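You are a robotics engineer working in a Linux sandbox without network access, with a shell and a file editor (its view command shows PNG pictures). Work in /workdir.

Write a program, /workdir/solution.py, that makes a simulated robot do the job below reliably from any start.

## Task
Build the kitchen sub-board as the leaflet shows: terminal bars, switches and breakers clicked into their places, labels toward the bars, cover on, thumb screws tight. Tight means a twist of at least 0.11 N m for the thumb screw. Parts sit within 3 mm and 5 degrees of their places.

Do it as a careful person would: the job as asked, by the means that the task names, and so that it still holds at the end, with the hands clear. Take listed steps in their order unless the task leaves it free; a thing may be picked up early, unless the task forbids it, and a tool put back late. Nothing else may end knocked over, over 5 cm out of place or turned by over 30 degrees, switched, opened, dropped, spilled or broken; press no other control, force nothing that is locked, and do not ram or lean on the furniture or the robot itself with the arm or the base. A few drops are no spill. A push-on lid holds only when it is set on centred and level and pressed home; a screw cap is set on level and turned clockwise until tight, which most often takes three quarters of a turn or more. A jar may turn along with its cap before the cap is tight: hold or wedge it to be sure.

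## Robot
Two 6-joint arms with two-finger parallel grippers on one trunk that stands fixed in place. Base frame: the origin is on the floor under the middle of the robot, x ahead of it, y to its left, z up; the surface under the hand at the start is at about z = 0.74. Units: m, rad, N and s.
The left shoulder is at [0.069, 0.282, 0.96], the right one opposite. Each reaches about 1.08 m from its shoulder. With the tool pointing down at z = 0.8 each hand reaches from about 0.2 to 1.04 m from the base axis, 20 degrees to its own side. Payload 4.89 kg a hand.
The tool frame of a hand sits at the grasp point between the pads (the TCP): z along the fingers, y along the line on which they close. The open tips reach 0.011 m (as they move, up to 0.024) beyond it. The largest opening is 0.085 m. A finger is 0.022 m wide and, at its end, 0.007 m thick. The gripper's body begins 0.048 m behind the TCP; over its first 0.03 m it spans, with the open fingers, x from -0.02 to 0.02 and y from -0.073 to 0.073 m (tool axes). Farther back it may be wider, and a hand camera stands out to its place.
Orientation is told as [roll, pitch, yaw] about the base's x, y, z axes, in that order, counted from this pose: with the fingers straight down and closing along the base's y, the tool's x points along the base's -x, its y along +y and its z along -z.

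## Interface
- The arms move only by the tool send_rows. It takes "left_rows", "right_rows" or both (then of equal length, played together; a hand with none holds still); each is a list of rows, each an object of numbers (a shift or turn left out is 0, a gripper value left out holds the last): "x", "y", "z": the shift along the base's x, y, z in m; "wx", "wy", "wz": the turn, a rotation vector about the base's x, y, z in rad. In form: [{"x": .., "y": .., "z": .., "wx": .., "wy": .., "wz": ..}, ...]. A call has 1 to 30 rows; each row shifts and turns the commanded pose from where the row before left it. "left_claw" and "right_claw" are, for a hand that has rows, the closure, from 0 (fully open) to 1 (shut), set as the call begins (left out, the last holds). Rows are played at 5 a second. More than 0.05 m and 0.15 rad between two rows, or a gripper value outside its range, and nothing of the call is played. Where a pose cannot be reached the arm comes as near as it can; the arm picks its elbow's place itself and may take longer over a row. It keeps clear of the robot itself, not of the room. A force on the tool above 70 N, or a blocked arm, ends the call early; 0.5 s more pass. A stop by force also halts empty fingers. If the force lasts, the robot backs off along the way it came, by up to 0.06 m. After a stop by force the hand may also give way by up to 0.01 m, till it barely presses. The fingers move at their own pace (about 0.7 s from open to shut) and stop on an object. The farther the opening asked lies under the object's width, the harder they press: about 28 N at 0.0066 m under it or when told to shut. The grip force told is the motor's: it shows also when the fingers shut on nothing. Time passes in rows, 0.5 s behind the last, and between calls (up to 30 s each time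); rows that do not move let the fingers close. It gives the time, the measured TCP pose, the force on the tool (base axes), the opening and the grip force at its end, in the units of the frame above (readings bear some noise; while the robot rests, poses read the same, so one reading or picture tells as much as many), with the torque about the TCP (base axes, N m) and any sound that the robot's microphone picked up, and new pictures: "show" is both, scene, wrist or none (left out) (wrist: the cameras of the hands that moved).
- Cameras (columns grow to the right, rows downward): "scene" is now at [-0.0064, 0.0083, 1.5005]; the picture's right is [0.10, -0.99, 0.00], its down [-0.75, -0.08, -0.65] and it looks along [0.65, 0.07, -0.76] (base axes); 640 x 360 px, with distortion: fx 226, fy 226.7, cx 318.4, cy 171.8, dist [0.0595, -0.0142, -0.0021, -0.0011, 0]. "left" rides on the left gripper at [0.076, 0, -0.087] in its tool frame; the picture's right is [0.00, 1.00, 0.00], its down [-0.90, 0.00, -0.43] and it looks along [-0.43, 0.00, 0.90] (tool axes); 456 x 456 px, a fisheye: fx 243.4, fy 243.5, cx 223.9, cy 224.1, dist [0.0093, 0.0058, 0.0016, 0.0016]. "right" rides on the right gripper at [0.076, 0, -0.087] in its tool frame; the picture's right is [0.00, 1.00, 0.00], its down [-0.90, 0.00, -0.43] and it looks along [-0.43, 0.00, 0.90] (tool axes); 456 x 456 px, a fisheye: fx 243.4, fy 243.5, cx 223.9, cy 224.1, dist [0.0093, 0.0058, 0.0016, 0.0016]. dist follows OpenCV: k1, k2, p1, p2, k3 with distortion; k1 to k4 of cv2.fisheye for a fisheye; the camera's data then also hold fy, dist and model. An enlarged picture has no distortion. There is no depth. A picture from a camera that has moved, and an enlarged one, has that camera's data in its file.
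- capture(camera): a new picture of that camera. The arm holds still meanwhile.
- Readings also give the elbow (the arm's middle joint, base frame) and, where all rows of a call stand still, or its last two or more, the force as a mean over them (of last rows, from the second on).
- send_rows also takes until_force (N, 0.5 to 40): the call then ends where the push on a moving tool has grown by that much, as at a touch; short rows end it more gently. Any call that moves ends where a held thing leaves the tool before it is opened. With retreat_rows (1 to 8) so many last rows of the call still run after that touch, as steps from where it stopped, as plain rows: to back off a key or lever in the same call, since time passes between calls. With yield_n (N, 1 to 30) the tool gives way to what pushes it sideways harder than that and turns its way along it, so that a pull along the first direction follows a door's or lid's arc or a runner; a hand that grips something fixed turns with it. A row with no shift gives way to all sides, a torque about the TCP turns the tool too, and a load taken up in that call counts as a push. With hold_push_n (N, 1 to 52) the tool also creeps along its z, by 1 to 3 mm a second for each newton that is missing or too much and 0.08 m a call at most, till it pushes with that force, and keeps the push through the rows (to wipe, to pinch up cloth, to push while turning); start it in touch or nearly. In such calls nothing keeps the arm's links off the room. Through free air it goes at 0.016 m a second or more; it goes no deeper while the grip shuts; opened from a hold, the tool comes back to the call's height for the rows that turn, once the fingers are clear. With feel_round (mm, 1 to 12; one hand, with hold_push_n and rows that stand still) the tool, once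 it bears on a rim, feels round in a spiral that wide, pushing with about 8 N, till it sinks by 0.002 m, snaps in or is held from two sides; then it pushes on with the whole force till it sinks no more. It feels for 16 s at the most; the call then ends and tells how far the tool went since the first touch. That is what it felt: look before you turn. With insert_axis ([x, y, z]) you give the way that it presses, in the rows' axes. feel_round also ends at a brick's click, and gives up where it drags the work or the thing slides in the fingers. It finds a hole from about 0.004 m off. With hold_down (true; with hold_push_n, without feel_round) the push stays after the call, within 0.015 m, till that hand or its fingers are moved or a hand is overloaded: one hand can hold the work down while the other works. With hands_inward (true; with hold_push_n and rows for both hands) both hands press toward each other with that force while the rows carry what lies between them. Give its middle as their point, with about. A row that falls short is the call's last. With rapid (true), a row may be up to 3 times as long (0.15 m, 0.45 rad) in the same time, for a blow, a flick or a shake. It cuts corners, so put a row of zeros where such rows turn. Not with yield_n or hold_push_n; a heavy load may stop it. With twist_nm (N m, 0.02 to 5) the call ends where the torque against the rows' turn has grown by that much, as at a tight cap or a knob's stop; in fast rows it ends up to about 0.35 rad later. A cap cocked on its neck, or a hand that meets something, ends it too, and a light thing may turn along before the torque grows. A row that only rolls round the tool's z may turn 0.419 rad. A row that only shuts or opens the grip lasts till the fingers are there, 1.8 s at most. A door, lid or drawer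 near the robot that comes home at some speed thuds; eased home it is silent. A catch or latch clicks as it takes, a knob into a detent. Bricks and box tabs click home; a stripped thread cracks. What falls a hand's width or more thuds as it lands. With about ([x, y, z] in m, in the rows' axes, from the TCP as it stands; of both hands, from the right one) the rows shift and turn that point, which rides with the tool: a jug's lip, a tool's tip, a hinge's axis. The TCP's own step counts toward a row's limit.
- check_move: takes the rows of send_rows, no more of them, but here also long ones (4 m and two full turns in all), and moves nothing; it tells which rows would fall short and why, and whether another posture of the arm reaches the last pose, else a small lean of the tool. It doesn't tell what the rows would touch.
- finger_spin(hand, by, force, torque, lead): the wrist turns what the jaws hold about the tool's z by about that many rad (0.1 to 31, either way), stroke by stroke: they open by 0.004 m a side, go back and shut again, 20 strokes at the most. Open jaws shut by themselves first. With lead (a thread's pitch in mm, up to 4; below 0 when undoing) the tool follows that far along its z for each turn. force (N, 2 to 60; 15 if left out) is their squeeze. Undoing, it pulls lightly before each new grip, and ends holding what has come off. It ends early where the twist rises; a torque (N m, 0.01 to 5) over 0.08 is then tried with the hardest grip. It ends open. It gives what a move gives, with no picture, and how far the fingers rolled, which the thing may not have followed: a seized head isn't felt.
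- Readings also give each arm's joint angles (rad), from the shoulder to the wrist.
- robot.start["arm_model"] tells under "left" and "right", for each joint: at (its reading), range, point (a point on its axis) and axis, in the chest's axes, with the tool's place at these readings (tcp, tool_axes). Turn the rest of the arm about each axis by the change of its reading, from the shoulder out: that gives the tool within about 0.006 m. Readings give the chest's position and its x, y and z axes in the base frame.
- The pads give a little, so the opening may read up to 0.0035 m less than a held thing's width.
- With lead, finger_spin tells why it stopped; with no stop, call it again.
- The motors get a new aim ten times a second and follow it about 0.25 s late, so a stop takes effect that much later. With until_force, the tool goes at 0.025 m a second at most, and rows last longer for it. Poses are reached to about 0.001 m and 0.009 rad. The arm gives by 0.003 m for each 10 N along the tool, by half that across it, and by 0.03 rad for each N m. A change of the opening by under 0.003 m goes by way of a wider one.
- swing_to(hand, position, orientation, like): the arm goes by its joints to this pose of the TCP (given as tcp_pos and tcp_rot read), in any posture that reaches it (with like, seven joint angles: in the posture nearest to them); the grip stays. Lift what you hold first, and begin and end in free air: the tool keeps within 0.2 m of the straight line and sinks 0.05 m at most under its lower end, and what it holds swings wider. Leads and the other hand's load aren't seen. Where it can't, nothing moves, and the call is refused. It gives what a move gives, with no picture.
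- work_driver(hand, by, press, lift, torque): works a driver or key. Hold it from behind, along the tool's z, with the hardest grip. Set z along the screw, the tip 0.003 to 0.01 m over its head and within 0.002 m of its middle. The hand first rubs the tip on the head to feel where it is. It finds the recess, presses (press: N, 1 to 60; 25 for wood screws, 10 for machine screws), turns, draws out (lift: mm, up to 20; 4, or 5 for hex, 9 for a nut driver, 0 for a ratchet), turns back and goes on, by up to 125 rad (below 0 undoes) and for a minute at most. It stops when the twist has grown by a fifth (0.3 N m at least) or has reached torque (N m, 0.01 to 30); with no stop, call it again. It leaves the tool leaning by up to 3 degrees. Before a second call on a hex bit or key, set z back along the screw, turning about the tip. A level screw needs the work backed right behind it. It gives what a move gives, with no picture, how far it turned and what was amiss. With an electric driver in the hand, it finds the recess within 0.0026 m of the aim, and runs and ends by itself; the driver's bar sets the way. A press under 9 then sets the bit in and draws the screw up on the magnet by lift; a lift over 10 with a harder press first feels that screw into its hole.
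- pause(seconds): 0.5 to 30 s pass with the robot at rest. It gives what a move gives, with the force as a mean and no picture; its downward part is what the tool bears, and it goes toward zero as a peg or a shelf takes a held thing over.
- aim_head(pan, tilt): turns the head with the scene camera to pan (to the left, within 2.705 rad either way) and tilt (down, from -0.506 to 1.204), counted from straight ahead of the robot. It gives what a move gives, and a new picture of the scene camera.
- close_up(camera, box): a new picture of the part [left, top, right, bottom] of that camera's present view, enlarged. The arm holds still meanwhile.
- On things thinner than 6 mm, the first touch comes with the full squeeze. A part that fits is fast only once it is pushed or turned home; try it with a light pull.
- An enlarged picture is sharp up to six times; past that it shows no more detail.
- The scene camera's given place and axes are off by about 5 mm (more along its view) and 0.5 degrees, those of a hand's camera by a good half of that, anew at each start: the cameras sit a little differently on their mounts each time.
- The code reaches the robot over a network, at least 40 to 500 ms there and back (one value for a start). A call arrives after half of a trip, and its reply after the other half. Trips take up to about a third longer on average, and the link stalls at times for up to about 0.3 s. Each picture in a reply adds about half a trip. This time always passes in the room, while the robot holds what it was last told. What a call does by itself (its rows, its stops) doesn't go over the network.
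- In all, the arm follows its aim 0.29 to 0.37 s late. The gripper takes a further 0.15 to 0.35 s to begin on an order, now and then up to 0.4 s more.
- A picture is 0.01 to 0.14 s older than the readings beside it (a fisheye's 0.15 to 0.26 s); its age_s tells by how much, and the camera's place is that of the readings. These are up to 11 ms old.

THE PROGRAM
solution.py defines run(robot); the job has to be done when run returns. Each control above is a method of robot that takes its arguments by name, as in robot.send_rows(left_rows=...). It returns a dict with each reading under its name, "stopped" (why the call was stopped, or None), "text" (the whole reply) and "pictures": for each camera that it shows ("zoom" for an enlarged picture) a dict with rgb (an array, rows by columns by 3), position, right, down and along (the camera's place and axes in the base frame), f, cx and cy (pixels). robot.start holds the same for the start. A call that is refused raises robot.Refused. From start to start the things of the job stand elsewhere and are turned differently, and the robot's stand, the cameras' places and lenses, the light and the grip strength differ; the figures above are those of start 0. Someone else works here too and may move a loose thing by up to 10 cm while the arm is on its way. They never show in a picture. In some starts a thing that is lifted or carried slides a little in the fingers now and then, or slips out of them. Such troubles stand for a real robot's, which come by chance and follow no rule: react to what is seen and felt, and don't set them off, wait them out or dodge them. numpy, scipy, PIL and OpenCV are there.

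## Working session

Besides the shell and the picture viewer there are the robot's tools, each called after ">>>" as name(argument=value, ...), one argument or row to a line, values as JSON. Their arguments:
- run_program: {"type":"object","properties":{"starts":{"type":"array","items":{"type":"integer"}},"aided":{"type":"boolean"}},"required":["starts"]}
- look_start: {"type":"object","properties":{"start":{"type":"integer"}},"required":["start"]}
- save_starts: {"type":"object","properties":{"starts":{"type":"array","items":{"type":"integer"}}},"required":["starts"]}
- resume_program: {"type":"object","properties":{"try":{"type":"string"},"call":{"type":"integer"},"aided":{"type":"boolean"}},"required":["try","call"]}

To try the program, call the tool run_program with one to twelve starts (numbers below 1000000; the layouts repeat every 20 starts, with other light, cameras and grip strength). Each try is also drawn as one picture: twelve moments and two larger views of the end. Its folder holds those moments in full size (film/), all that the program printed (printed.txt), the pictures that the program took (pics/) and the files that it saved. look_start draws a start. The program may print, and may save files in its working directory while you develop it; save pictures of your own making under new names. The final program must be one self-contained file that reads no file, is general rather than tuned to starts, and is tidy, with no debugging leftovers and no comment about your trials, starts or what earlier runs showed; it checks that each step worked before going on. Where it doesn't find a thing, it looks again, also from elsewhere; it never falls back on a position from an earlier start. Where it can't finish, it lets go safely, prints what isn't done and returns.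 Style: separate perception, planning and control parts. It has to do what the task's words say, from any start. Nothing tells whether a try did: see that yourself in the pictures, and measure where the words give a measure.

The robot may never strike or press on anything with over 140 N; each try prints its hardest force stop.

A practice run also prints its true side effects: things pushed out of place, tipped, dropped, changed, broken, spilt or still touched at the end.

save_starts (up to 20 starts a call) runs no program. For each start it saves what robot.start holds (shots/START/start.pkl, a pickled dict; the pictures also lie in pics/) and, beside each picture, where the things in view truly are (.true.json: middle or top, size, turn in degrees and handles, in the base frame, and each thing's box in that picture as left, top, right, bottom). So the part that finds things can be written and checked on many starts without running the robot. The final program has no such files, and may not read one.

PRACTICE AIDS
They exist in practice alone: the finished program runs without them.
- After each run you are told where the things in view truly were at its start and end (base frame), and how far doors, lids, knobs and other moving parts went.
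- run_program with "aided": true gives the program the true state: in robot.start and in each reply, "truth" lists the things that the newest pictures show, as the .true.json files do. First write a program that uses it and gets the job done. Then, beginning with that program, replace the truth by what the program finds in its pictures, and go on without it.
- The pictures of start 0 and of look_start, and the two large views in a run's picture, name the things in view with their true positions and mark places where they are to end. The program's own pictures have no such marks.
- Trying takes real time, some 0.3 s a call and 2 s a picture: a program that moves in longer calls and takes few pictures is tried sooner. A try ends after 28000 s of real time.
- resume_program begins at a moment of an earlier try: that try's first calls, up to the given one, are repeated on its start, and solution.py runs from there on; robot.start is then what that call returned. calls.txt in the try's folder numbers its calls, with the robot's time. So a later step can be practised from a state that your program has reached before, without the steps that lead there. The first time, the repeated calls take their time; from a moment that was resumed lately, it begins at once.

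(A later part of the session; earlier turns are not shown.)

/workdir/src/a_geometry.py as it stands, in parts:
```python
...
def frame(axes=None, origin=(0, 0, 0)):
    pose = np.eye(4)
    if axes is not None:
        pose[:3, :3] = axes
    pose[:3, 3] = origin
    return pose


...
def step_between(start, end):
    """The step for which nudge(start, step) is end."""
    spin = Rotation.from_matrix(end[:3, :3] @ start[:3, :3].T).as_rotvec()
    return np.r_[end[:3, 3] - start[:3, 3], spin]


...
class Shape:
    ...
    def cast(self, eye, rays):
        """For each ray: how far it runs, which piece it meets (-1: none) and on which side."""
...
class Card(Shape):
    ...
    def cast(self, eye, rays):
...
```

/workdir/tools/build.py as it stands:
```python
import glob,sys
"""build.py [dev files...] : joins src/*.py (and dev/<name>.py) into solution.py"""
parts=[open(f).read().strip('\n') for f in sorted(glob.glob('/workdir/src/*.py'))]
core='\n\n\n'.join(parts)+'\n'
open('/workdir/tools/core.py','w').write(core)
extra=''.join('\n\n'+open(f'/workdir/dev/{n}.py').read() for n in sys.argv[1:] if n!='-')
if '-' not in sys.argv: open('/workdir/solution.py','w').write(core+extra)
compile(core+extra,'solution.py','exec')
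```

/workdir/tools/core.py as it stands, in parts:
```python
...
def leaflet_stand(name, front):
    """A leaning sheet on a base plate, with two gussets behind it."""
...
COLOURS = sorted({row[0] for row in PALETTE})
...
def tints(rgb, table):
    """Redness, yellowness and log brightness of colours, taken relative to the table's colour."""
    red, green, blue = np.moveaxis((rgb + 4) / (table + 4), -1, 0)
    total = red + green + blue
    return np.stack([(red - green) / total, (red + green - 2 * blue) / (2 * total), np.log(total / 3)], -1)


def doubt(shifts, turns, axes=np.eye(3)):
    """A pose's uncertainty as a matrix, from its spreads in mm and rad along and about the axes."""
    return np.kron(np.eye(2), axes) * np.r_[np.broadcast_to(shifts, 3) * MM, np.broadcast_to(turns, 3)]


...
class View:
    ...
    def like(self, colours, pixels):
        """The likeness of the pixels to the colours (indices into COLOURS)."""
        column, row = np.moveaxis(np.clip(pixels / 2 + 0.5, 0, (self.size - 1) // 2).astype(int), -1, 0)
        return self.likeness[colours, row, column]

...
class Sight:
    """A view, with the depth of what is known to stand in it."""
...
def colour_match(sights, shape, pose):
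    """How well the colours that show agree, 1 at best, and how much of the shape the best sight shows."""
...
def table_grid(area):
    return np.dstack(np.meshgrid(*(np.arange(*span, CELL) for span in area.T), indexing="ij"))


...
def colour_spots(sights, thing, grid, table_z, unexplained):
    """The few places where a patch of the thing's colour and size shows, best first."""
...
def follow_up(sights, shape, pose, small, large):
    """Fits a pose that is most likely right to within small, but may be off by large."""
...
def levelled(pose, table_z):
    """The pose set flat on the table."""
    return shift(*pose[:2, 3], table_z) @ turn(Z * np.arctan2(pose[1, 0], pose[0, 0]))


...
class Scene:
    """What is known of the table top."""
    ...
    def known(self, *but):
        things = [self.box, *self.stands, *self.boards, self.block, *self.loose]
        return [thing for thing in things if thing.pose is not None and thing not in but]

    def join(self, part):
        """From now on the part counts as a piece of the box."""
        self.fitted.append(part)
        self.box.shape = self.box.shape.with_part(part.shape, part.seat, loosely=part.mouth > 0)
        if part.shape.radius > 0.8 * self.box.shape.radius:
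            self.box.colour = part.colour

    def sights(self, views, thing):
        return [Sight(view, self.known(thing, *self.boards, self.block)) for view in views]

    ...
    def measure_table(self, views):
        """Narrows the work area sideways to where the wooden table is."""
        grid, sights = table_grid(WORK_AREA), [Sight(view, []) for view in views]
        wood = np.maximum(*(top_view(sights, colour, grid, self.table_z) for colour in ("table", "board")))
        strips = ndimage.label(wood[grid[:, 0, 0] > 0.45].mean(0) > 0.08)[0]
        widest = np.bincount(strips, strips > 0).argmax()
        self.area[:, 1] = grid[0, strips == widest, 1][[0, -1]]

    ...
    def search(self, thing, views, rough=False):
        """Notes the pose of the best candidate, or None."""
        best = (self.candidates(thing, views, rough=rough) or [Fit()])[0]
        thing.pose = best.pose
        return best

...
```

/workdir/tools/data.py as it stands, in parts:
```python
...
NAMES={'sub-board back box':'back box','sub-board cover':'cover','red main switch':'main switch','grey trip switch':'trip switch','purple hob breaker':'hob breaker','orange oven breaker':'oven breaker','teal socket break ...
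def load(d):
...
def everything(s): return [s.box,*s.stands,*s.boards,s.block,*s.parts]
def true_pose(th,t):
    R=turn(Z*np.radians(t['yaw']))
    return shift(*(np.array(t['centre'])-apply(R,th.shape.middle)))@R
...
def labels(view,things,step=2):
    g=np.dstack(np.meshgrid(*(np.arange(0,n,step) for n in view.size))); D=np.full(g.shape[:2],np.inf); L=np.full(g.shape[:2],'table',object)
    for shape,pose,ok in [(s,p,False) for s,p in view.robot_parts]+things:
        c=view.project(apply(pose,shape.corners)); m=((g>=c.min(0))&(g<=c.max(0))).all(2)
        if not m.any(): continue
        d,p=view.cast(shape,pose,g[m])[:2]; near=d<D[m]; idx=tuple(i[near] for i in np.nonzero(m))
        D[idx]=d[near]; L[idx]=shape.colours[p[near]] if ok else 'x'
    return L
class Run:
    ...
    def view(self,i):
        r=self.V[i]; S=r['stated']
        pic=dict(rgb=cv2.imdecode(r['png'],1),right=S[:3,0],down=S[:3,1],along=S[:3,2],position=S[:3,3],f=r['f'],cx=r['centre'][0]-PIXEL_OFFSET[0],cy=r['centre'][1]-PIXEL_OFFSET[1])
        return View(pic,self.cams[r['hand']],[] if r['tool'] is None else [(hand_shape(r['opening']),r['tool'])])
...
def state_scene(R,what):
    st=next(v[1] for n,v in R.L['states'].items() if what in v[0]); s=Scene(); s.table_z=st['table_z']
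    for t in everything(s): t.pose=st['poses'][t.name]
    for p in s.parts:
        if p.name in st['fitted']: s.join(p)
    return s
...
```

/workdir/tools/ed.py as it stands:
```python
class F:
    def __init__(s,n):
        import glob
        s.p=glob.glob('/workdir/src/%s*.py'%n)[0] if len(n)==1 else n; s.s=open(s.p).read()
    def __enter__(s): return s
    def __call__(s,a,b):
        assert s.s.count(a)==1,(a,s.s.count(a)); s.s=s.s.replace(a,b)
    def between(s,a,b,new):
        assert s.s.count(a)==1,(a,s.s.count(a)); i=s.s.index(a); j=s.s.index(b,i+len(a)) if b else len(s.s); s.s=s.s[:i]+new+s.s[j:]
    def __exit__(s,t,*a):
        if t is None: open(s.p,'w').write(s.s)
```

View /workdir/view/a.png

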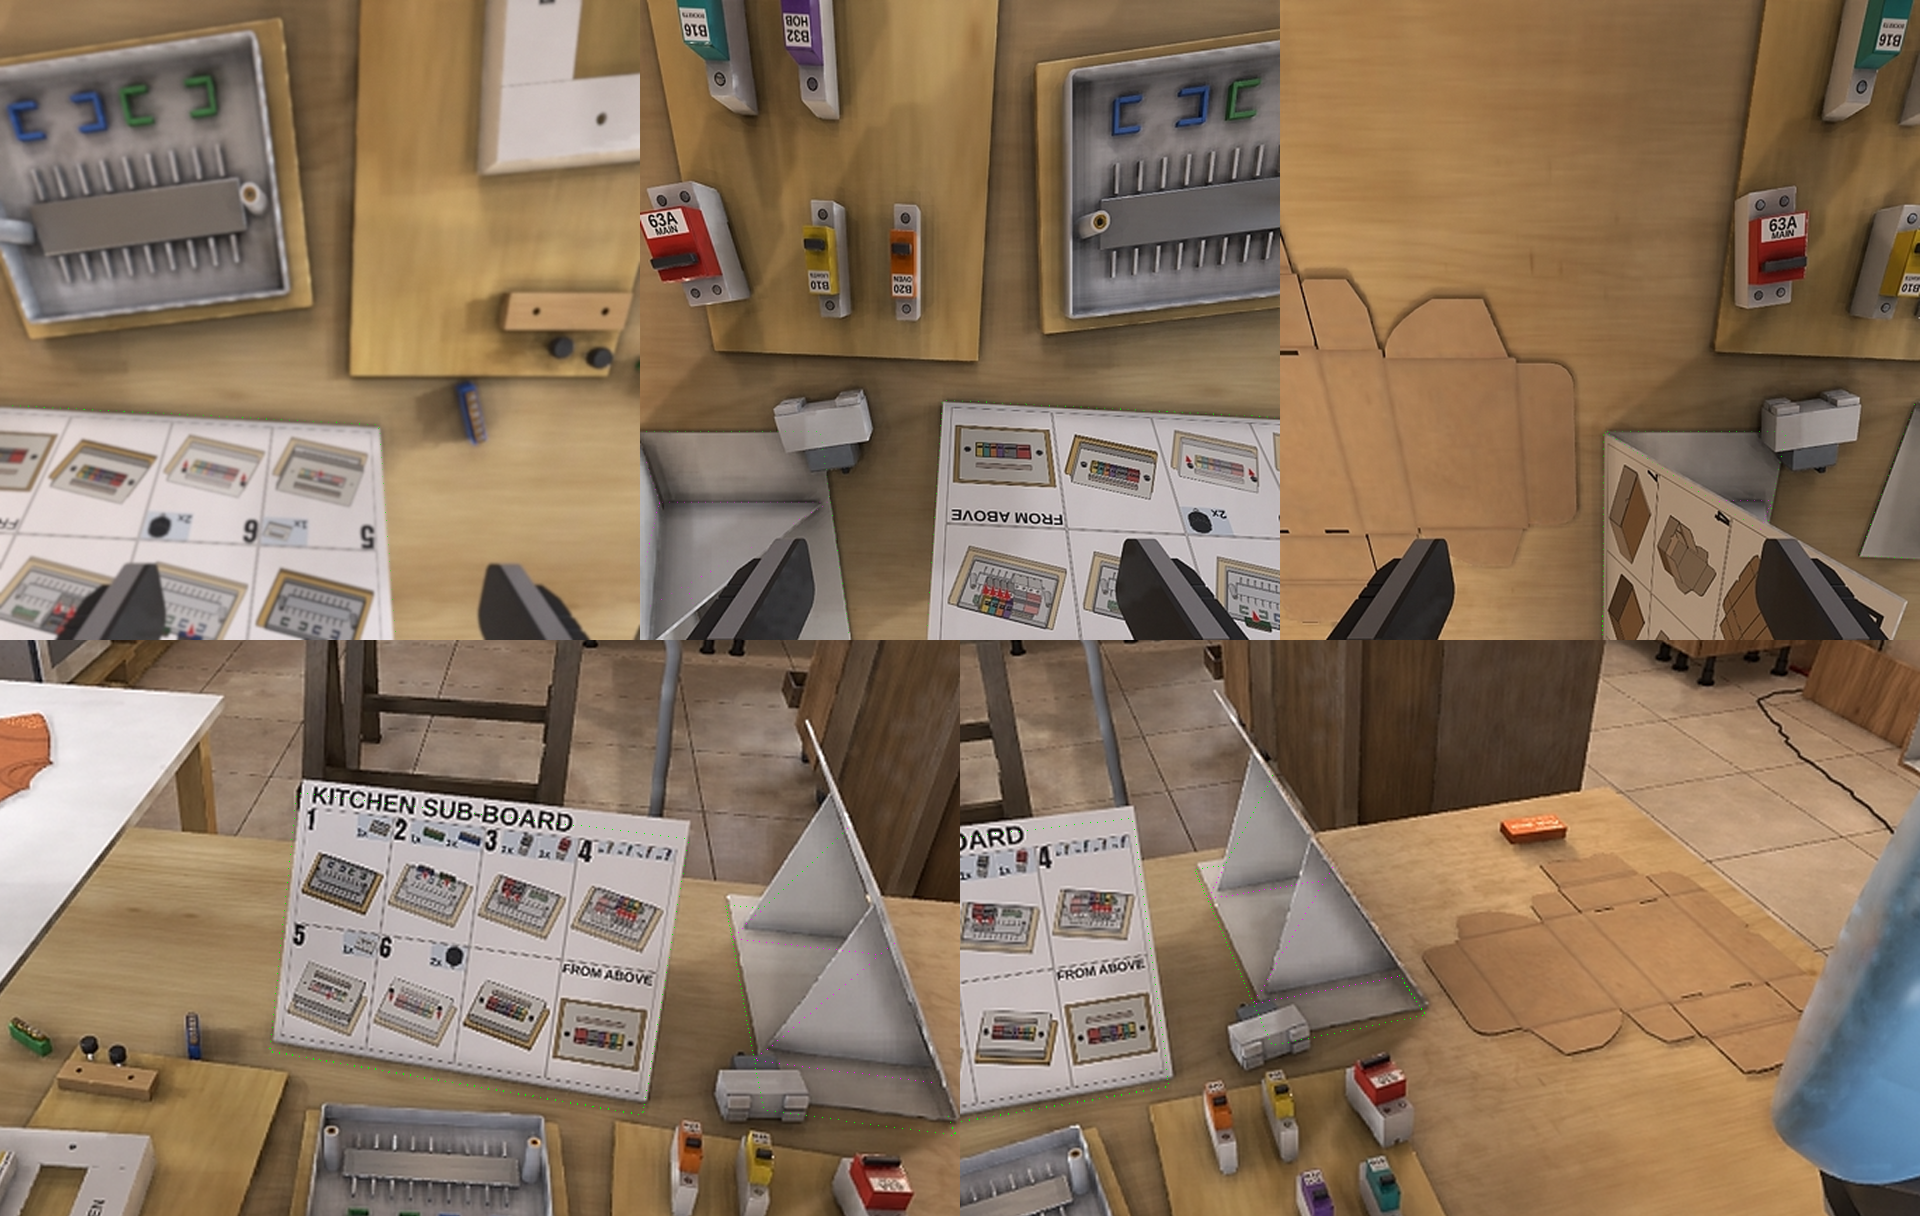

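```bash
cd /workdir/tools; export OMP_NUM_THREADS=1 OPENBLAS_NUM_THREADS=1; cat > stands.py <<'EOF'
from data import *
def cases():
    for d in sorted(glob.glob('/workdir/runs/019_*')):
        R=Run(d); T={}
        for v in R.V: T.update({NAMES.get(k,k):t[0] for k,t in v['truth'].items() if 'leaflet' in k or 'back box' in k})
        yield d[-3:],[R.view(i) for i in range(10)],R.cams,T
    for d in sorted(glob.glob('/workdir/runs/009_*')+glob.glob('/workdir/runs/010_*')):
        views,cams,T=load(d); yield d[-3:],views,cams,T
if __name__=='__main__':
    S={}
    for tag,views,cams,T in cases():
        s=Scene(); out=[]
        for st,k in zip(s.stands,('leaflet stand','spares box leaflet')):
            if k not in T: continue
            st.pose=true_pose(st,T[k]); out.append((T[k]['centre'][:2],T[k]['yaw']))
            for v in views:
                g=np.dstack(np.meshgrid(*(np.arange(0,n,6) for n in v.size))); d,p=v.cast(st.shape,st.pose,g.reshape(-1,2))[:2]
                dep=Sight(v,[]).depth[g[...,1]//4,g[...,0]//4]; p=np.where(d<dep.ravel(),p,-1).reshape(g.shape[:2])
                for j in range(8):
                    m=ndimage.binary_erosion(p==j,iterations=2)
                    if m.any(): S.setdefault((k[:4],min(j,4),v.camera is cams['scene']),[]).append(tints(v.rgb[g[m][:,1],g[m][:,0]],v.camera.table))
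        print(tag,len(views),sum(v.camera is cams['scene'] for v in views),out)
    np.set_printoptions(precision=3)
    for k in sorted(S):
        a=np.concatenate(S[k]); print(k,len(a),*np.percentile(a,(10,50,90),axis=0).T)
EOF
python stands.py
```

```text
400 10 2 [([0.964, 0.067], -93.0), ([1.1, -0.362], 0.0)]
401 10 2 [([0.97, 0.079], -87.0), ([1.1, -0.362], 0.0)]
402 10 2 [([0.921, 0.084], -79.0), ([1.05, -0.312], 0.0)]
404 10 2 [([0.906, 0.12], -93.0), ([1.05, -0.362], 0.0)]
405 10 2 [([0.972, 0.044], -87.0), ([1.1, -0.411], 0.0)]
407 10 2 [([0.923, -0.006], -86.0), ([1.05, -0.461], 0.0)]
408 10 2 [([0.91, 0.093], -84.0), ([1.05, -0.312], 0.0)]
410 10 2 [([1.015, -0.028], -89.0), ([1.15, -0.461], 0.0)]
411 10 2 [([0.91, -0.055], -95.0), ([1.05, -0.462], 0.0)]
412 10 2 [([1.012, 0.22], -89.0), ([1.15, -0.262], 0.0)]
414 10 2 [([0.904, 0.052], -89.0), ([1.05, -0.312], 0.0)]
418 10 2 [([0.924, -0.072], -82.0), ([1.05, -0.462], 0.0)]
100 10 2 [([0.964, 0.067], -93.0)]
101 10 2 [([0.97, 0.079], -87.0)]
102 10 2 [([0.921, 0.084], -79.0), ([1.05, -0.312], 0.0)]
103 10 2 [([0.935, -0.078], -92.0), ([1.1, -0.461], 0.0)]
104 10 2 [([0.906, 0.12], -93.0), ([1.05, -0.362], 0.0)]
105 10 2 [([0.972, 0.044], -87.0), ([1.1, -0.412], 0.0)]
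106 10 2 [([0.946, 0.06], -92.0)]
107 10 2 [([0.923, -0.006], -86.0), ([1.05, -0.462], 0.0)]
108 10 2 [([0.91, 0.093], -84.0), ([1.05, -0.312], 0.0)]
109 10 2 [([0.937, 0.036], -90.0), ([1.1, -0.411], 0.0)]
110 10 2 [([1.015, -0.028], -89.0)]
111 10 2 [([0.91, -0.055], -95.0), ([1.05, -0.461], 0.0)]
112 10 2 [([1.012, 0.22], -89.0)]
113 10 2 [([0.92, 0.036], -87.0), ([1.05, -0.362], 0.0)]
114 10 2 [([0.904, 0.052], -89.0), ([1.05, -0.312], 0.0)]
115 10 2 [([0.908, 0.122], -93.0), ([1.05, -0.362], 0.0)]
116 10 2 [([0.921, 0.085], -91.0), ([1.05, -0.362], 0.0)]
117 10 2 [([0.958, -0.06], -97.0), ([1.1, -0.411], 0.0)]
118 10 2 [([0.924, -0.072], -82.0), ([1.05, -0.462], 0.0)]
119 10 2 [([0.887, 0.095], -92.0), ([1.05, -0.262], 0.0)]
('leaf', 0, False) 60364 [-0.048 -0.037 -0.019] [-0.143 -0.117 -0.067] [-0.114  0.406  0.64 ]
('leaf', 0, True) 37647 [-0.049 -0.039 -0.019] [-0.142 -0.119 -0.067] [-0.187  0.426  0.622]
('leaf', 2, False) 1179 [-0.051 -0.045 -0.034] [-0.143 -0.13  -0.098] [0.001 0.469 0.69 ]
('leaf', 4, False) 2 [-0.032 -0.031 -0.031] [-0.1 -0.1 -0.1] [-0.223 -0.148 -0.073]
('spar', 0, False) 7749 [-0.029 -0.018  0.039] [-0.089 -0.07   0.049] [-0.467  0.137  0.371]
('spar', 1, False) 330 [-0.057 -0.048 -0.003] [-0.159 -0.136 -0.006] [0.075 0.33  0.731]
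('spar', 2, False) 4761 [-0.049 -0.043 -0.037] [-0.134 -0.124 -0.114] [0.061 0.291 0.479]
('spar', 2, True) 797 [-0.049 -0.042 -0.035] [-0.129 -0.12  -0.108] [0.024 0.25  0.432]
('spar', 4, False) 632 [-0.051 -0.044 -0.038] [-0.139 -0.126 -0.11 ] [0.024 0.266 0.462]
('spar', 4, True) 1666 [-0.048 -0.042 -0.034] [-0.13  -0.119 -0.105] [-0.052  0.245  0.395]
```

```bash
cd /workdir; export OMP_NUM_THREADS=1 OPENBLAS_NUM_THREADS=1; PYTHONPATH=tools python - <<'EOF'
from ed import F
with F('c') as r:
    r('''    ("paper", (-0.043, -0.129, 0.50), (0.008, 0.013, 0.15)),
    ("paper", (-0.034, -0.105, 0.26), (0.009, 0.017, 0.18)),
    ("paper", (-0.015, -0.058, -0.03), (0.019, 0.035, 0.23)),
''','''    ("paper", (-0.043, -0.127, 0.38), (0.008, 0.014, 0.22)),
    ("paper", (-0.034, -0.105, 0.15), (0.010, 0.017, 0.25)),
''')
    r('''    ("dark", (-0.016''','''    ("card", (-0.018, -0.070, 0.12), (0.012, 0.025, 0.25)),
    ("dark", (-0.016''')
with F('d') as r:
    r('leaflet_stand("other stand", "block")','leaflet_stand("other stand", "card")')
EOF
python tools/build.py -; cd tools; cat > t9.py <<'EOF'
from stands import *
OTHER={0:(1.1,-.362),1:(1.1,-.362),10:(1.15,-.461),12:(1.15,-.262),6:(1.1,-.362)}
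def err(st,t):
    if st.pose is None: return 'None'.ljust(18)
    d=step_between(true_pose(st,t),st.pose); return '%5.0f %5.0f %6.1f'%(d[0]*1e3,d[1]*1e3,np.degrees(d[5]))
for n,(tag,views,cams,T) in enumerate(cases()):
    if len(sys.argv)>2 and tag not in sys.argv[1:] or len(sys.argv)==2 and n%2!=int(sys.argv[1]): continue
    T.setdefault('spares box leaflet',dict(centre=[*OTHER.get(int(tag)%20,(0,0)),0.8725],yaw=0))
    cal={h:c.correction for h,c in cams.items()}
    for c in cams.values(): c.correction=frame()
    s=Scene(); hv=[v for v in views if v.camera is not cams['scene']]; t0=time.time()
    s.measure_table(hv); s.search(s.box,hv,rough=True); out=[]
    for st,k in zip(s.stands,('leaflet stand','spares box leaflet')):
        f=s.search(st,views,rough=True); out.append('%s c%.2f s%.1f'%(err(st,T[k]),f.colours,f.seen))
    for h,c in cams.items(): c.correction=cal[h]
    for st,k in zip(s.stands,('leaflet stand','spares box leaflet')):
        if st.pose is None: continue
        f=follow_up(s.sights(hv,st),st.shape,levelled(st.pose,0.74),doubt((5,5,.3),(.001,.001,.02)),doubt((15,15,.3),(.001,.001,.06))); st.pose=f.pose
        out.append('%s e%.2f c%.2f'%(err(st,T[k]),f.edges,f.colours))
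    print(tag,' | '.join(out),'%.0fs'%(time.time()-t0),flush=True)
EOF
(python t9.py 0 > o0.txt 2>&1 &) ; python t9.py 1 > o1.txt 2>&1; sleep 15; sort o0.txt o1.txt
```

```text
Still running in the background as job /tmp/bash_jobs.1000/c0a068dd4d9b (pid 5655).
```

```bash
cd /workdir/tools; sleep 45; sort o0.txt o1.txt
```

```text
100     0    -2    0.4 c0.78 s1.0 |     2    -0   -1.5 c0.70 s1.0 |     2     0   -0.1 e0.62 c0.76 |     1     0   -0.2 e0.72 c0.64 39s
101     4    -7    0.2 c0.76 s1.0 |    -2     5   -0.0 c0.76 s1.0 |     2    -0    0.3 e0.71 c0.80 |    -4     6   -0.1 e0.66 c0.78 37s
102     2     2    0.3 c0.77 s1.0 |    -0    -0    0.1 c0.70 s1.0 |     1     1    0.3 e0.62 c0.77 |     0     1   -0.1 e0.64 c0.75 31s
103     0    -2    0.9 c0.79 s1.0 |     3     4    0.6 c0.80 s1.0 |     2     0    0.0 e0.60 c0.82 |     1    -1   -0.2 e0.74 c0.83 30s
104    -4     2    0.2 c0.75 s1.0 |    -3     3    1.7 c0.71 s1.0 |     1     1    0.2 e0.61 c0.77 |     0     1   -0.1 e0.73 c0.78 29s
105    -1    -2    0.1 c0.76 s1.0 |    -2     1   -0.5 c0.75 s1.0 |     2     1    0.2 e0.79 c0.78 |     1    -0   -0.1 e0.83 c0.77 24s
106     1    -2    0.0 c0.72 s1.0 |     4     1    0.1 c0.72 s1.0 |     2    -0   -0.4 e0.59 c0.77 |     1     0   -0.2 e0.73 c0.73 71s
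107     4    -4   -0.5 c0.75 s1.0 |     5     1    0.7 c0.75 s1.0 |     1     0   -0.4 e0.62 c0.81 |     1    -1   -0.0 e0.69 c0.79 56s
108     1     3    0.8 c0.77 s1.0 |     2     5    0.4 c0.69 s1.0 |     1    -1   -0.3 e0.60 c0.77 |     0     1   -0.1 e0.65 c0.74 57s
109    -2    -2   -0.2 c0.82 s1.0 |    -2     4    1.2 c0.78 s1.0 |     2     1    0.5 e0.55 c0.84 |     1    -1   -0.1 e0.78 c0.80 31s
110     3    -2    0.1 c0.64 s1.0 |     0    -1   -0.7 c0.75 s1.0 |     3     1    0.5 e0.79 c0.70 |     2    -1    0.0 e0.81 c0.76 44s
111    -0     3   -0.6 c0.77 s1.0 |    -1     2    0.5 c0.77 s1.0 |     2     0   -0.6 e0.63 c0.74 |     0    -1   -0.0 e0.66 c0.77 58s
113    -1    12    0.2 c0.80 s1.0 |     2    11    1.2 c0.72 s1.0 |     2     1   -0.1 e0.57 c0.84 |     1     1    0.0 e0.75 c0.74 58s
400  -440   473  178.7 c0.39 s0.8 |  -145   827  -81.8 c0.38 s1.0 |  -439   474  178.7 e0.08 c0.41 |  -157   821  -80.3 e0.18 c0.35 82s
401     3    -1    0.2 c0.80 s1.0 |     1     5   -0.1 c0.75 s1.0 |     2    -1    0.2 e0.78 c0.75 |     0    -0   -0.1 e0.87 c0.74 40s
402     2    -2    0.2 c0.80 s1.0 |     2    -2   -0.3 c0.71 s1.0 |     1     0    0.1 e0.68 c0.81 |     1     1   -0.1 e0.82 c0.72 32s
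404    -0    -6   -1.4 c0.76 s1.0 |    -5    -2   -0.0 c0.75 s1.0 |     1     1    0.1 e0.58 c0.80 |    -6     1   -0.0 e0.77 c0.77 27s
405     2    -2   -0.1 c0.74 s1.0 |     1    -1   -0.4 c0.74 s1.0 |     1     1    0.2 e0.75 c0.78 |     0    -1   -0.0 e0.83 c0.80 26s
407    -0    10  179.9 c0.65 s1.0 |     2    14    2.4 c0.68 s1.0 |     2    -1  179.6 e0.56 c0.68 |     1    -2   -0.0 e0.75 c0.79 42s
408    -4    -1   -1.1 c0.78 s1.0 |    -4    -1    0.5 c0.72 s1.0 |    -3    -2   -0.5 e0.77 c0.74 |    -4    -1   -0.1 e0.77 c0.71 50s
410     1     5    1.7 c0.80 s1.0 |     2     3   -0.0 c0.82 s1.0 |     3    -0    0.5 e0.71 c0.82 |     1     5    0.0 e0.59 c0.80 60s
411    -2     4   -0.3 c0.71 s1.0 |    -2     7    0.8 c0.71 s1.0 |     1    -1   -0.4 e0.69 c0.67 |     1    -0    0.2 e0.74 c0.74 67s
412     5     0    0.0 c0.76 s1.0 |    -2    -1   -0.0 c0.52 s1.0 |     4     1    0.0 e0.65 c0.76 |     1     3   -0.1 e0.58 c0.57 75s
414     2    -2    0.1 c0.80 s1.0 |     4     1   -0.2 c0.73 s1.0 |     2    -1   -0.0 e0.64 c0.83 |     2     0   -0.0 e0.71 c0.78 41s
418     2     1   -0.3 c0.80 s1.0 |     1     3   -0.2 c0.79 s1.0 |     1     0   -0.1 e0.71 c0.82 |    -0     1   -0.1 e0.78 c0.78 62s
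```

```bash
cd /workdir/tools; export OMP_NUM_THREADS=1 OPENBLAS_NUM_THREADS=1; sort o0.txt o1.txt | grep '^11[2-9]'; cat > t10.py <<'EOF'
from stands import *
np.set_printoptions(precision=3)
for tag,views,cams,T in cases():
    if tag not in sys.argv[1:]: continue
    s=Scene(); hv=views[:8]; s.measure_table(hv); print(tag,s.area.ravel())
    s.box.pose=true_pose(s.box,T['back box'])
    for st,k in zip(s.stands,('leaflet stand','spares box leaflet')):
        P=true_pose(st,T[k]); sights=s.sights(views,st)
        print(' true',colour_match(sights,st.shape,P),'spots',colour_spots(sights,st,table_grid(s.area),0.74,True).tolist())
        for i,v in enumerate(views):
            g=np.dstack(np.meshgrid(*(np.arange(0,n,6) for n in v.size))).reshape(-1,2); d,p=v.cast(st.shape,P,g)[:2]; m=(p>=0)&(d<Sight(v,[]).depth[g[:,1]//4,g[:,0]//4])
            if m.sum()>50: print('  ',i,m.sum(),np.median(tints(v.rgb[g[m,1],g[m,0]],v.camera.table),0),np.median(v.like(COLOURS.index('paper'),g[m])))
        st.pose=P
    if tag==sys.argv[-1]: break
EOF
python t10.py 400 407 412
```

```text
112     5    -1    0.6 c0.80 s1.0 |   -16    61   19.0 c0.55 s1.0 |     3     0    0.0 e0.70 c0.81 |   -13    40   11.6 e0.20 c0.54 76s
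113    -1    12    0.2 c0.80 s1.0 |     2    11    1.2 c0.72 s1.0 |     2     1   -0.1 e0.57 c0.84 |     1     1    0.0 e0.75 c0.74 58s
115    -3    -4   -0.3 c0.77 s1.0 |    -4    -0   -0.2 c0.81 s1.0 |     1    -0    0.3 e0.58 c0.76 |    -4     0   -0.2 e0.75 c0.81 52s
400 [ 0.26  -0.72   1.2    0.645]
 true (np.float64(0.3595652261470195), np.float64(0.9999999999639158)) spots [[1.0850000000000009, -0.15999999999999948], [1.0550000000000006, 0.34000000000000097], [0.5300000000000002, 0.43000000000000105]]
   0 146 [-0.048 -0.143  0.49 ] 0.6652867
   1 1108 [-0.049 -0.147  0.538] 0.62885004
   2 152 [-0.052 -0.143  0.666] 0.7142904
   4 147 [-0.057 -0.169  0.481] 0.3274543
   5 942 [-0.058 -0.173  0.622] 0.38481617
   6 66 [-0.047 -0.133  0.188] 0.8715508
   8 723 [-0.056 -0.169  0.491] 0.30257374
   9 828 [-0.056 -0.169  0.495] 0.29705864
 true (np.float64(0.32879354185640586), np.float64(0.9999999999543101)) spots [[1.0950000000000006, -0.16499999999999948], [1.0600000000000007, 0.3550000000000011], [0.5350000000000003, 0.43000000000000105]]
   5 404 [-0.055 -0.16   0.31 ] 0.2756197
   6 455 [-0.028 -0.086  0.237] 0.72544646
   7 72 [-0.048 -0.14   0.033] 0.34762672
   8 312 [-0.054 -0.155  0.141] 0.20481881
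   9 218 [-0.053 -0.156  0.175] 0.20724994
407 [ 0.26  -0.72   1.2    0.545]
 true (np.float64(0.7195352805184237), np.float64(0.9999999999657213)) spots [[1.0050000000000008, 0.05000000000000071], [0.4850000000000002, 0.370000000000001]]
   0 221 [-0.025 -0.086  0.189] 0.62086976
   1 1018 [-0.03  -0.101  0.379] 1.0
   4 283 [-0.028 -0.097  0.186] 1.0
   5 1518 [-0.034 -0.111  0.264] 1.0
   6 215 [-0.032 -0.098  0.028] 1.0
   7 61 [-0.028 -0.093  0.106] 1.0
   8 792 [-0.031 -0.107  0.286] 1.0
   9 839 [-0.031 -0.109  0.283] 1.0
 true (np.float64(0.6755295347898295), np.float64(0.9999999999505557)) spots [[0.7400000000000004, 0.030000000000000693], [0.9800000000000006, -0.4099999999999997], [0.4950000000000002, 0.360000000000001], [1.0400000000000007, 0.44500000000000095]]
   4 53 [-0.039 -0.118  0.381] 1.0
   5 309 [-0.04  -0.122  0.026] 1.0
   6 597 [-0.023 -0.082  0.266] 0.5995955
   7 143 [-0.037 -0.118  0.221] 1.0
   8 281 [-0.034 -0.11  -0.057] 0.7597899
   9 261 [-0.032 -0.106 -0.055] 0.6654139
412 [ 0.26  -0.72   1.2    0.745]
 true (np.float64(0.7629274659111918), np.float64(0.9999999999653113)) spots [[1.0450000000000008, 0.22000000000000086], [1.0400000000000007, -0.23499999999999954], [0.5800000000000003, 0.525000000000001]]
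   0 68 [-0.034 -0.11   0.213] 1.0
   1 902 [-0.036 -0.116  0.373] 1.0
   2 403 [-0.035 -0.115  0.37 ] 0.91041815
   5 360 [-0.04  -0.118  0.351] 0.96949893
   8 645 [-0.039 -0.122  0.407] 1.0
   9 694 [-0.038 -0.118  0.38 ] 1.0
 true (np.float64(0.5257891065028942), np.float64(0.9999999999609681)) spots [[0.8200000000000005, 0.1550000000000008], [1.0400000000000007, -0.23999999999999955], [0.5900000000000003, 0.5200000000000011]]
   5 307 [-0.044 -0.128  0.057] 0.8082648
   6 264 [-0.032 -0.1    0.123] 0.9629651
   8 244 [-0.042 -0.121  0.151] 0.9751842
   9 208 [-0.041 -0.118  0.167] 0.95250154
```

```bash
cd /workdir/tools; export OMP_NUM_THREADS=1 OPENBLAS_NUM_THREADS=1; cat collect.py palfit.py | head -60; cat > t11.py <<'EOF'
from stands import *
np.set_printoptions(precision=3)
out={}
for tag,views,cams,T in cases():
    s=Scene()
    if tag[0]=='4':
        R=Run(tag); s=state_scene(R,'blue term'); s.stands[0].pose=true_pose(s.stands[0],T['leaflet stand']); s.stands[1].pose=true_pose(s.stands[1],T['spares box leaflet'])
    else:
        for th in everything(s):
            if th.name in T and T[th.name]['tilt']<2: th.pose=true_pose(th,T[th.name])
    things=[(t.shape,t.pose,True) for t in s.known()]
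    for h in ('left','right'):
        S={}
        for v in views:
            if v.camera is not cams[h]: continue
            L=labels(v,things,4); rgb=cv2.GaussianBlur(v.rgb,(0,0),1)[::4,::4]
            for c in set(L.ravel()):
                m=ndimage.binary_erosion(L==c) if c in('board','grey','white','paper','table') else L==c
                if m.any(): S.setdefault(str(c),[]).append(rgb[m])
        out[tag,h]=dict(ref=cams[h].table,**{c:np.concatenate(a) for c,a in S.items()})
pickle.dump(out,open('cols.pkl','wb'))
for k,S in out.items():
    print(k[0],k[1][0],' '.join('%s %5.0f %5.0f %4.0f|'%(c[:2],*(np.median(tints(S[c],S['ref']),0)*(1e3,1e3,100))) if c in S and len(S[c])>15 else ' '*20 for c in ('paper','grey','white','board','slate','dark')))
EOF
python t11.py
```

```text
import numpy as np, pickle, cv2
from scipy.spatial.transform import Rotation as Rot
R0=np.diag([-1.,1.,-1.])
def Rz(a): return Rot.from_euler('z',a).as_matrix()
def Ry(a): return Rot.from_euler('y',a).as_matrix()
def Rx(a): return Rot.from_euler('x',a).as_matrix()
def project(p,P):
    d=np.atleast_2d(P)-p['position']
    x,y,z=d@p['right'],d@p['down'],d@p['along']
    m=p.get('model')
    if m=='fisheye':
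        r=np.hypot(x,y); t=np.arctan2(r,z); k=p['dist']
        s=t*(1+k[0]*t**2+k[1]*t**4+k[2]*t**6+k[3]*t**8)/np.maximum(r,1e-9)
        return np.c_[p['cx']+p['f']*x*s,p['cy']+p['fy']*y*s]
    x,y=x/z,y/z
    if m=='radial':
        k=p['dist']; r2=x*x+y*y; s=1+k[0]*r2+k[1]*r2**2+k[4]*r2**3
        x,y=x*s+2*k[2]*x*y+k[3]*(r2+2*x*x),y*s+k[2]*(r2+2*y*y)+2*k[3]*x*y
    return np.c_[p['cx']+p['f']*x,p['cy']+p.get('fy',p['f'])*y]
class X:
    def __init__(s,robot):
        s.r=robot; s.last=robot.start; s.log=[]; s.cam={}
        for h in('left','right'):
            p=robot.start['pictures'].get(h)
            if p is None: p=robot.capture(camera=h)['pictures'][h]
            P,R=s.pose(h)
            s.cam[h]=dict(p,position=R.T@(p['position']-P),right=R.T@p['right'],down=R.T@p['down'],along=R.T@p['along'])
    def pose(s,h):
        return np.array(s.last[h+'_tcp_pos']),Rot.from_euler('xyz',s.last[h+'_tcp_rot']).as_matrix()@R0
    def rows(s,h,p,R,step=0.045,ang=0.14,n=None):
        P,Q=s.pose(h); d=np.array(p)-P; w=Rot.from_matrix(R@Q.T).as_rotvec()
        n=n or int(max(1,np.ceil(np.linalg.norm(d)/step),np.ceil(np.linalg.norm(w)/ang)))
        return [dict(x=d[0]/n,y=d[1]/n,z=d[2]/n,wx=w[0]/n,wy=w[1]/n,wz=w[2]/n) for _ in range(n)]
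    def send(s,h,rows,claw=None,**kw):
        a={h+'_rows':[{k:float(v) for k,v in r.items()} for r in rows]}
        if claw is not None: a[h+'_claw']=float(claw)
        s.last=s.r.send_rows(**a,**kw); return s.last
    def go(s,h,p,R,claw=None,fine=False,step=0.045,**kw):
        rows=s.rows(h,p,R,step)
        for i in range(0,len(rows),30): s.send(h,rows[i:i+30],claw,**kw)
        s.err(h,p,R)
        if fine:
            s.send(h,s.rows(h,p,R)+[{}]); s.err(h,p,R)
        return s.last
    def err(s,h,p,R):
        P,Q=s.pose(h)
        print('  %s t=%.1f err'%(h,s.last['t']),np.round((P-p)*1000,1),np.round(Rot.from_matrix(Q@R.T).as_rotvec()*1000,1),s.last['stopped'],s.last[h+'_force'],s.last[h+'_opening'])
    def zoom(s,h,pts,tag='',pad=1.0):
        P,R=s.pose(h); c=s.cam[h]
        c=dict(c,position=P+R@c['position'],right=R@c['right'],down=R@c['down'],along=R@c['along'])
        uv=project(c,np.array(pts)); lo,hi=uv.min(0),uv.max(0); m=(lo+hi)/2; r=max((hi-lo).max()/2*pad,30)
        box=[int(max(0,m[0]-r)),int(max(0,m[1]-r)),int(min(456,m[0]+r)),int(min(456,m[1]+r))]
        o=s.r.close_up(camera=h,box=box)
        s.log.append(dict(tag=tag,hand=h,pic=o['pictures']['zoom'],read={k:v for k,v in s.last.items() if k!='pictures'},own={k:v for k,v in o.items() if k!='pictures'},box=box))
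        return o
    def cap(s,h,tag=''):
        o=s.r.capture(camera=h)
        s.log.append(dict(tag=tag,hand=h,pic=o['pictures'][h],read={k:v for k,v in s.last.items() if k!='pictures'},own={k:v for k,v in o.items() if k!='pictures'}))
        return o
    def wait(s,t=0.5): s.last=s.r.pause(seconds=t); return s.last
400 l pa   -49  -147   56| gr   -46  -142    9| wh   -45  -136   52| bo     4    38   -3|                      da   -34  -105  -53|
400 r pa   -57  -169   42| gr   -56  -172   11| wh   -48  -148   20| bo     3    23   11| sl   -67  -190  -11| da   -19  -115  -86|
401 l pa   -37  -128   39| gr   -45  -156   14| wh   -44  -150   52| bo     1    31    7|                      da   -30  -108  -72|
401 r pa   -42  -126   23| gr   -50  -154    7| wh   -40  -131   12| bo     7    49   -9| sl   -47  -150  -18| da   -10  -103  -96|
402 l pa   -33  -106   29| gr   -45  -140  -12| wh   -43  -134   49| bo     3    47    5|                      da   -35  -103  -71|
402 r pa   -41  -122   41| gr   -51  -151   11| wh   -43  -129   42| bo     5    49    6| sl   -52  -152  -18| da   -17   -85  -87|
404 l pa   -34  -114   43| gr   -41  -131    7| wh   -39  -126   51| bo     4    39   12|                      da   -31  -104  -70|
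404 r pa   -44  -132   45| gr   -52  -158   16| wh   -29   -86   -7| bo     7    48   -0| sl   -52  -161  -45| da   -21  -107  -90|
405 l pa   -34  -108   36| gr   -44  -134    1| wh   -45  -135   47| bo     6    48  -10|                      da   -30   -99  -71|
405 r pa   -41  -123   27| gr   -51  -161   15| wh   -35  -115   19| bo     7    44    2| sl   -44  -144  -24| da   -18  -121  -76|
407 l pa   -29  -100   35| gr   -39  -127    2| wh   -39  -125   40| bo     8    47   -5|                      da   -30  -106  -79|
407 r pa   -36  -115   22| gr   -47  -151    7| wh   -38  -128   19| bo    10    48    0| sl   -39  -136  -40| da   -22  -114  -98|
408 l pa   -30  -105   29| gr   -45  -144   -2| wh   -45  -138   55| bo     4    45   14|                      da   -34  -115  -75|
408 r pa   -45  -134   34| gr   -58  -175   11| wh   -40  -122   48| bo     7    48   -8| sl   -47  -144   -7| da   -19  -111  -83|
410 l pa   -35  -116   32| gr   -43  -135  -10| wh   -43  -135   50| bo     2    49   11|                      da   -28   -94  -71|
410 r pa   -40  -120   31| gr   -48  -145   -6| wh   -37  -126   23| bo     6    44    2| sl   -47  -150  -32| da   -13  -111  -87|
411 l pa   -37  -124   33| gr   -39  -134  -13| wh   -41  -130   45| bo    10    57   -6|                      da   -25  -105  -89|
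411 r pa   -46  -138   32| gr   -53  -159    7| wh   -32  -111   18| bo     5    42   -0| sl   -48  -145  -31| da   -22  -106  -82|
412 l pa   -35  -114   35| gr   -43  -135  -12| wh   -40  -126   33| bo     4    45    5|                      da   -26   -85  -77|
412 r pa   -43  -125   15| gr   -46  -139  -10| wh   -29   -93   -1| bo     6    47   -3|                      da    -2   -99  -99|
414 l pa   -34  -115   40| gr   -45  -143   -4| wh   -42  -131   56| bo     3    43   20| sl   -44  -151  -27| da   -32  -107  -61|
414 r pa   -43  -124   34| gr   -55  -159    8| wh   -30   -86   13| bo     7    50    4| sl   -49  -141  -38| da   -11  -101  -77|
418 l pa   -34  -114   36| gr   -42  -137   -9| wh   -44  -134   47| bo     4    47   -0|                      da   -31  -105  -71|
418 r pa   -38  -121   40| gr   -48  -151   -0| wh   -32  -119   14| bo     9    48    3| sl   -39  -135  -35| da    -4   -93  -89|
100 l pa   -40  -131   48| gr   -47  -152    2|                      bo    -2    35   16|                      da   -34  -109  -72|
100 r pa   -45  -136   51| gr   -53  -160    9| wh   -33  -101   -4| bo     5    44   -3|                      da    12   -65  -90|
101 l pa   -40  -127   55| gr   -47  -144   10|                      bo    -5    29   30|                      da   -32   -92  -50|
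101 r pa   -43  -128   44| gr   -50  -149    1| wh   -30   -94   -5| bo     7    50   -1|                      da    -6   -98  -91|
102 l pa   -30   -96   31| gr   -44  -136   -3| wh   -44  -132   48| bo     3    41    6|                      da   -27   -96  -62|
102 r pa   -39  -114   38| gr   -52  -152    8| wh   -29   -79  -13| bo     7    46   -5|                      da    -9   -72  -80|
103 l pa   -32  -111   46| gr   -42  -133   -3| wh   -41  -129   53| bo     7    49    2|                      da   -33  -107  -63|
103 r pa   -35  -115   37| gr   -48  -147   -1| wh   -32  -114   20| bo     8    47    8| sl   -46  -144  -27| da     2   -72  -78|
104 l pa   -40  -127   49| gr   -45  -141    2| wh   -46  -141   52| bo    -3    44   18|                      da   -32   -95  -48|
104 r pa   -47  -139   56| gr   -52  -154    8| wh   -27   -74   -9| bo     6    51    0| sl   -47  -145  -40| da    -8   -85  -91|
105 l pa   -32  -104   34| gr   -43  -135    2| wh   -44  -135   49| bo     6    45  -10|                      da   -28   -92  -73|
105 r pa   -36  -106   19| gr   -49  -146    7| wh   -33  -103    8| bo     7    45   -2| sl   -48  -149  -33| da   -41  -140  -78|
106 l pa   -35  -117   40| gr   -44  -141    4| wh   -43  -134   50| bo     4    45   -7|                      da   -30   -95  -71|
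106 r pa   -45  -139   45| gr   -56  -169   11| wh   -30   -83  -14| bo     3    41   -7| sl   -49  -157  -48| da   -38  -151  -96|
107 l pa   -30  -101   40| gr   -40  -128    2| wh   -40  -126   42| bo     7    46   -3|                      da   -30  -100  -73|
107 r pa   -35  -108   30| gr   -49  -152   13| wh   -27  -100   18| bo     8    45    5|                      da    -4     1  -77|
108 l pa   -30   -97   31| gr   -44  -140    5| wh   -43  -135   53| bo     4    38   15|                      da   -28   -95  -69|
108 r pa   -41  -113   39| gr   -53  -152    9| wh   -30   -71  -13| bo     6    53   -7|                      da   -21   -76  -99|
109 l pa   -33  -112   41| gr   -44  -139    3| wh   -46  -138   57| bo    10    57   -6|                      da   -27   -85  -78|
109 r pa   -40  -120   44| gr   -52  -157   10| wh   -33  -109   11| bo     6    45    3| sl   -43  -137  -28| da   -12  -113  -84|
110 l pa   -44  -136   60| gr   -46  -143   10|                      bo    -1    35   20|                      da   -36  -111  -65|
110 r pa   -47  -144   59| gr   -49  -150    1| wh   -42  -133   32| bo     6    46    6| sl   -48  -153  -21| da   -14  -114  -87|
111 l pa   -34  -111   30| gr   -39  -129  -11| wh   -40  -125   42| bo     8    53   -8|                      da   -27   -97  -81|
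111 r pa   -39  -130   45| gr   -50  -163   17| wh   -29  -109   22| bo     7    47    9| sl   -43  -149  -32| da   -10  -102  -75|
112 l pa   -33  -108   31| gr   -43  -138   -9| wh   -47  -145   50| bo     4    47    9|                      da   -27   -87  -76|
112 r pa   -38  -116   34| gr   -50  -153    3| wh   -26   -80   -8| bo     6    46   -1|                      da   -24  -147  -90|
113 l pa   -34  -113   36| gr   -45  -141  -10|                      bo    -2    38   15|                      da   -27   -85  -61|
113 r pa   -41  -126   44| gr   -53  -156    3| wh   -31   -87   -5| bo     8    52   -4| sl   -49  -144  -32| da   -30  -141  -82|
114 l pa   -39  -125   53| gr   -47  -148    7|                      bo     1    32   24| sl   -49  -158  -21| da   -35  -121  -60|
114 r pa   -43  -125   39| gr   -51  -151    2| wh   -30   -89   15| bo     9    55    0| sl   -51  -139  -39| da   -29  -117  -91|
115 l pa   -44  -140   68| gr   -50  -158   11| wh   -46  -142   60| bo     1    44   20|                      da   -30   -97  -52|
115 r pa   -45  -138   64| gr   -51  -156    9| wh   -32  -101   -0| bo    11    52  -10| sl   -48  -150  -23| da   -26  -133  -86|
116 l pa   -40  -131   45| gr   -46  -146    4|                      bo    -2    40   15|                      da   -28  -104  -77|
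116 r pa   -45  -135   41| gr   -52  -154    5| wh   -32   -86  -11| bo     5    48   -6|                      da   -20   -65  -91|
117 l pa   -39  -123   38| gr   -44  -138  -12| wh   -44  -137   53| bo     2    44   10|                      da   -27  -101  -84|
117 r pa   -41  -125   43| gr   -51  -153    6| wh   -31  -100   -5| bo     8    49    4| sl   -44  -137  -24| da   -25  -111  -81|
118 l pa   -27   -90   34| gr   -39  -124    3| wh   -39  -121   48| bo     8    53  -11|                      da   -36  -121  -79|
118 r pa   -29   -94   22| gr   -47  -149    9| wh   -34  -110   19| bo     9    45    7| sl   -44  -141  -18| da   -14  -110  -78|
119 l pa   -40  -126   45| gr   -44  -140   -7| wh   -52  -151   64| bo     3    45   12| sl   -48  -156    0| da   -26   -92  -66|
119 r pa   -49  -140   59| gr   -54  -156   11| wh   -32  -104   16| bo     8    55   -3| sl   -53  -153  -29| da   -29  -129  -84|
```

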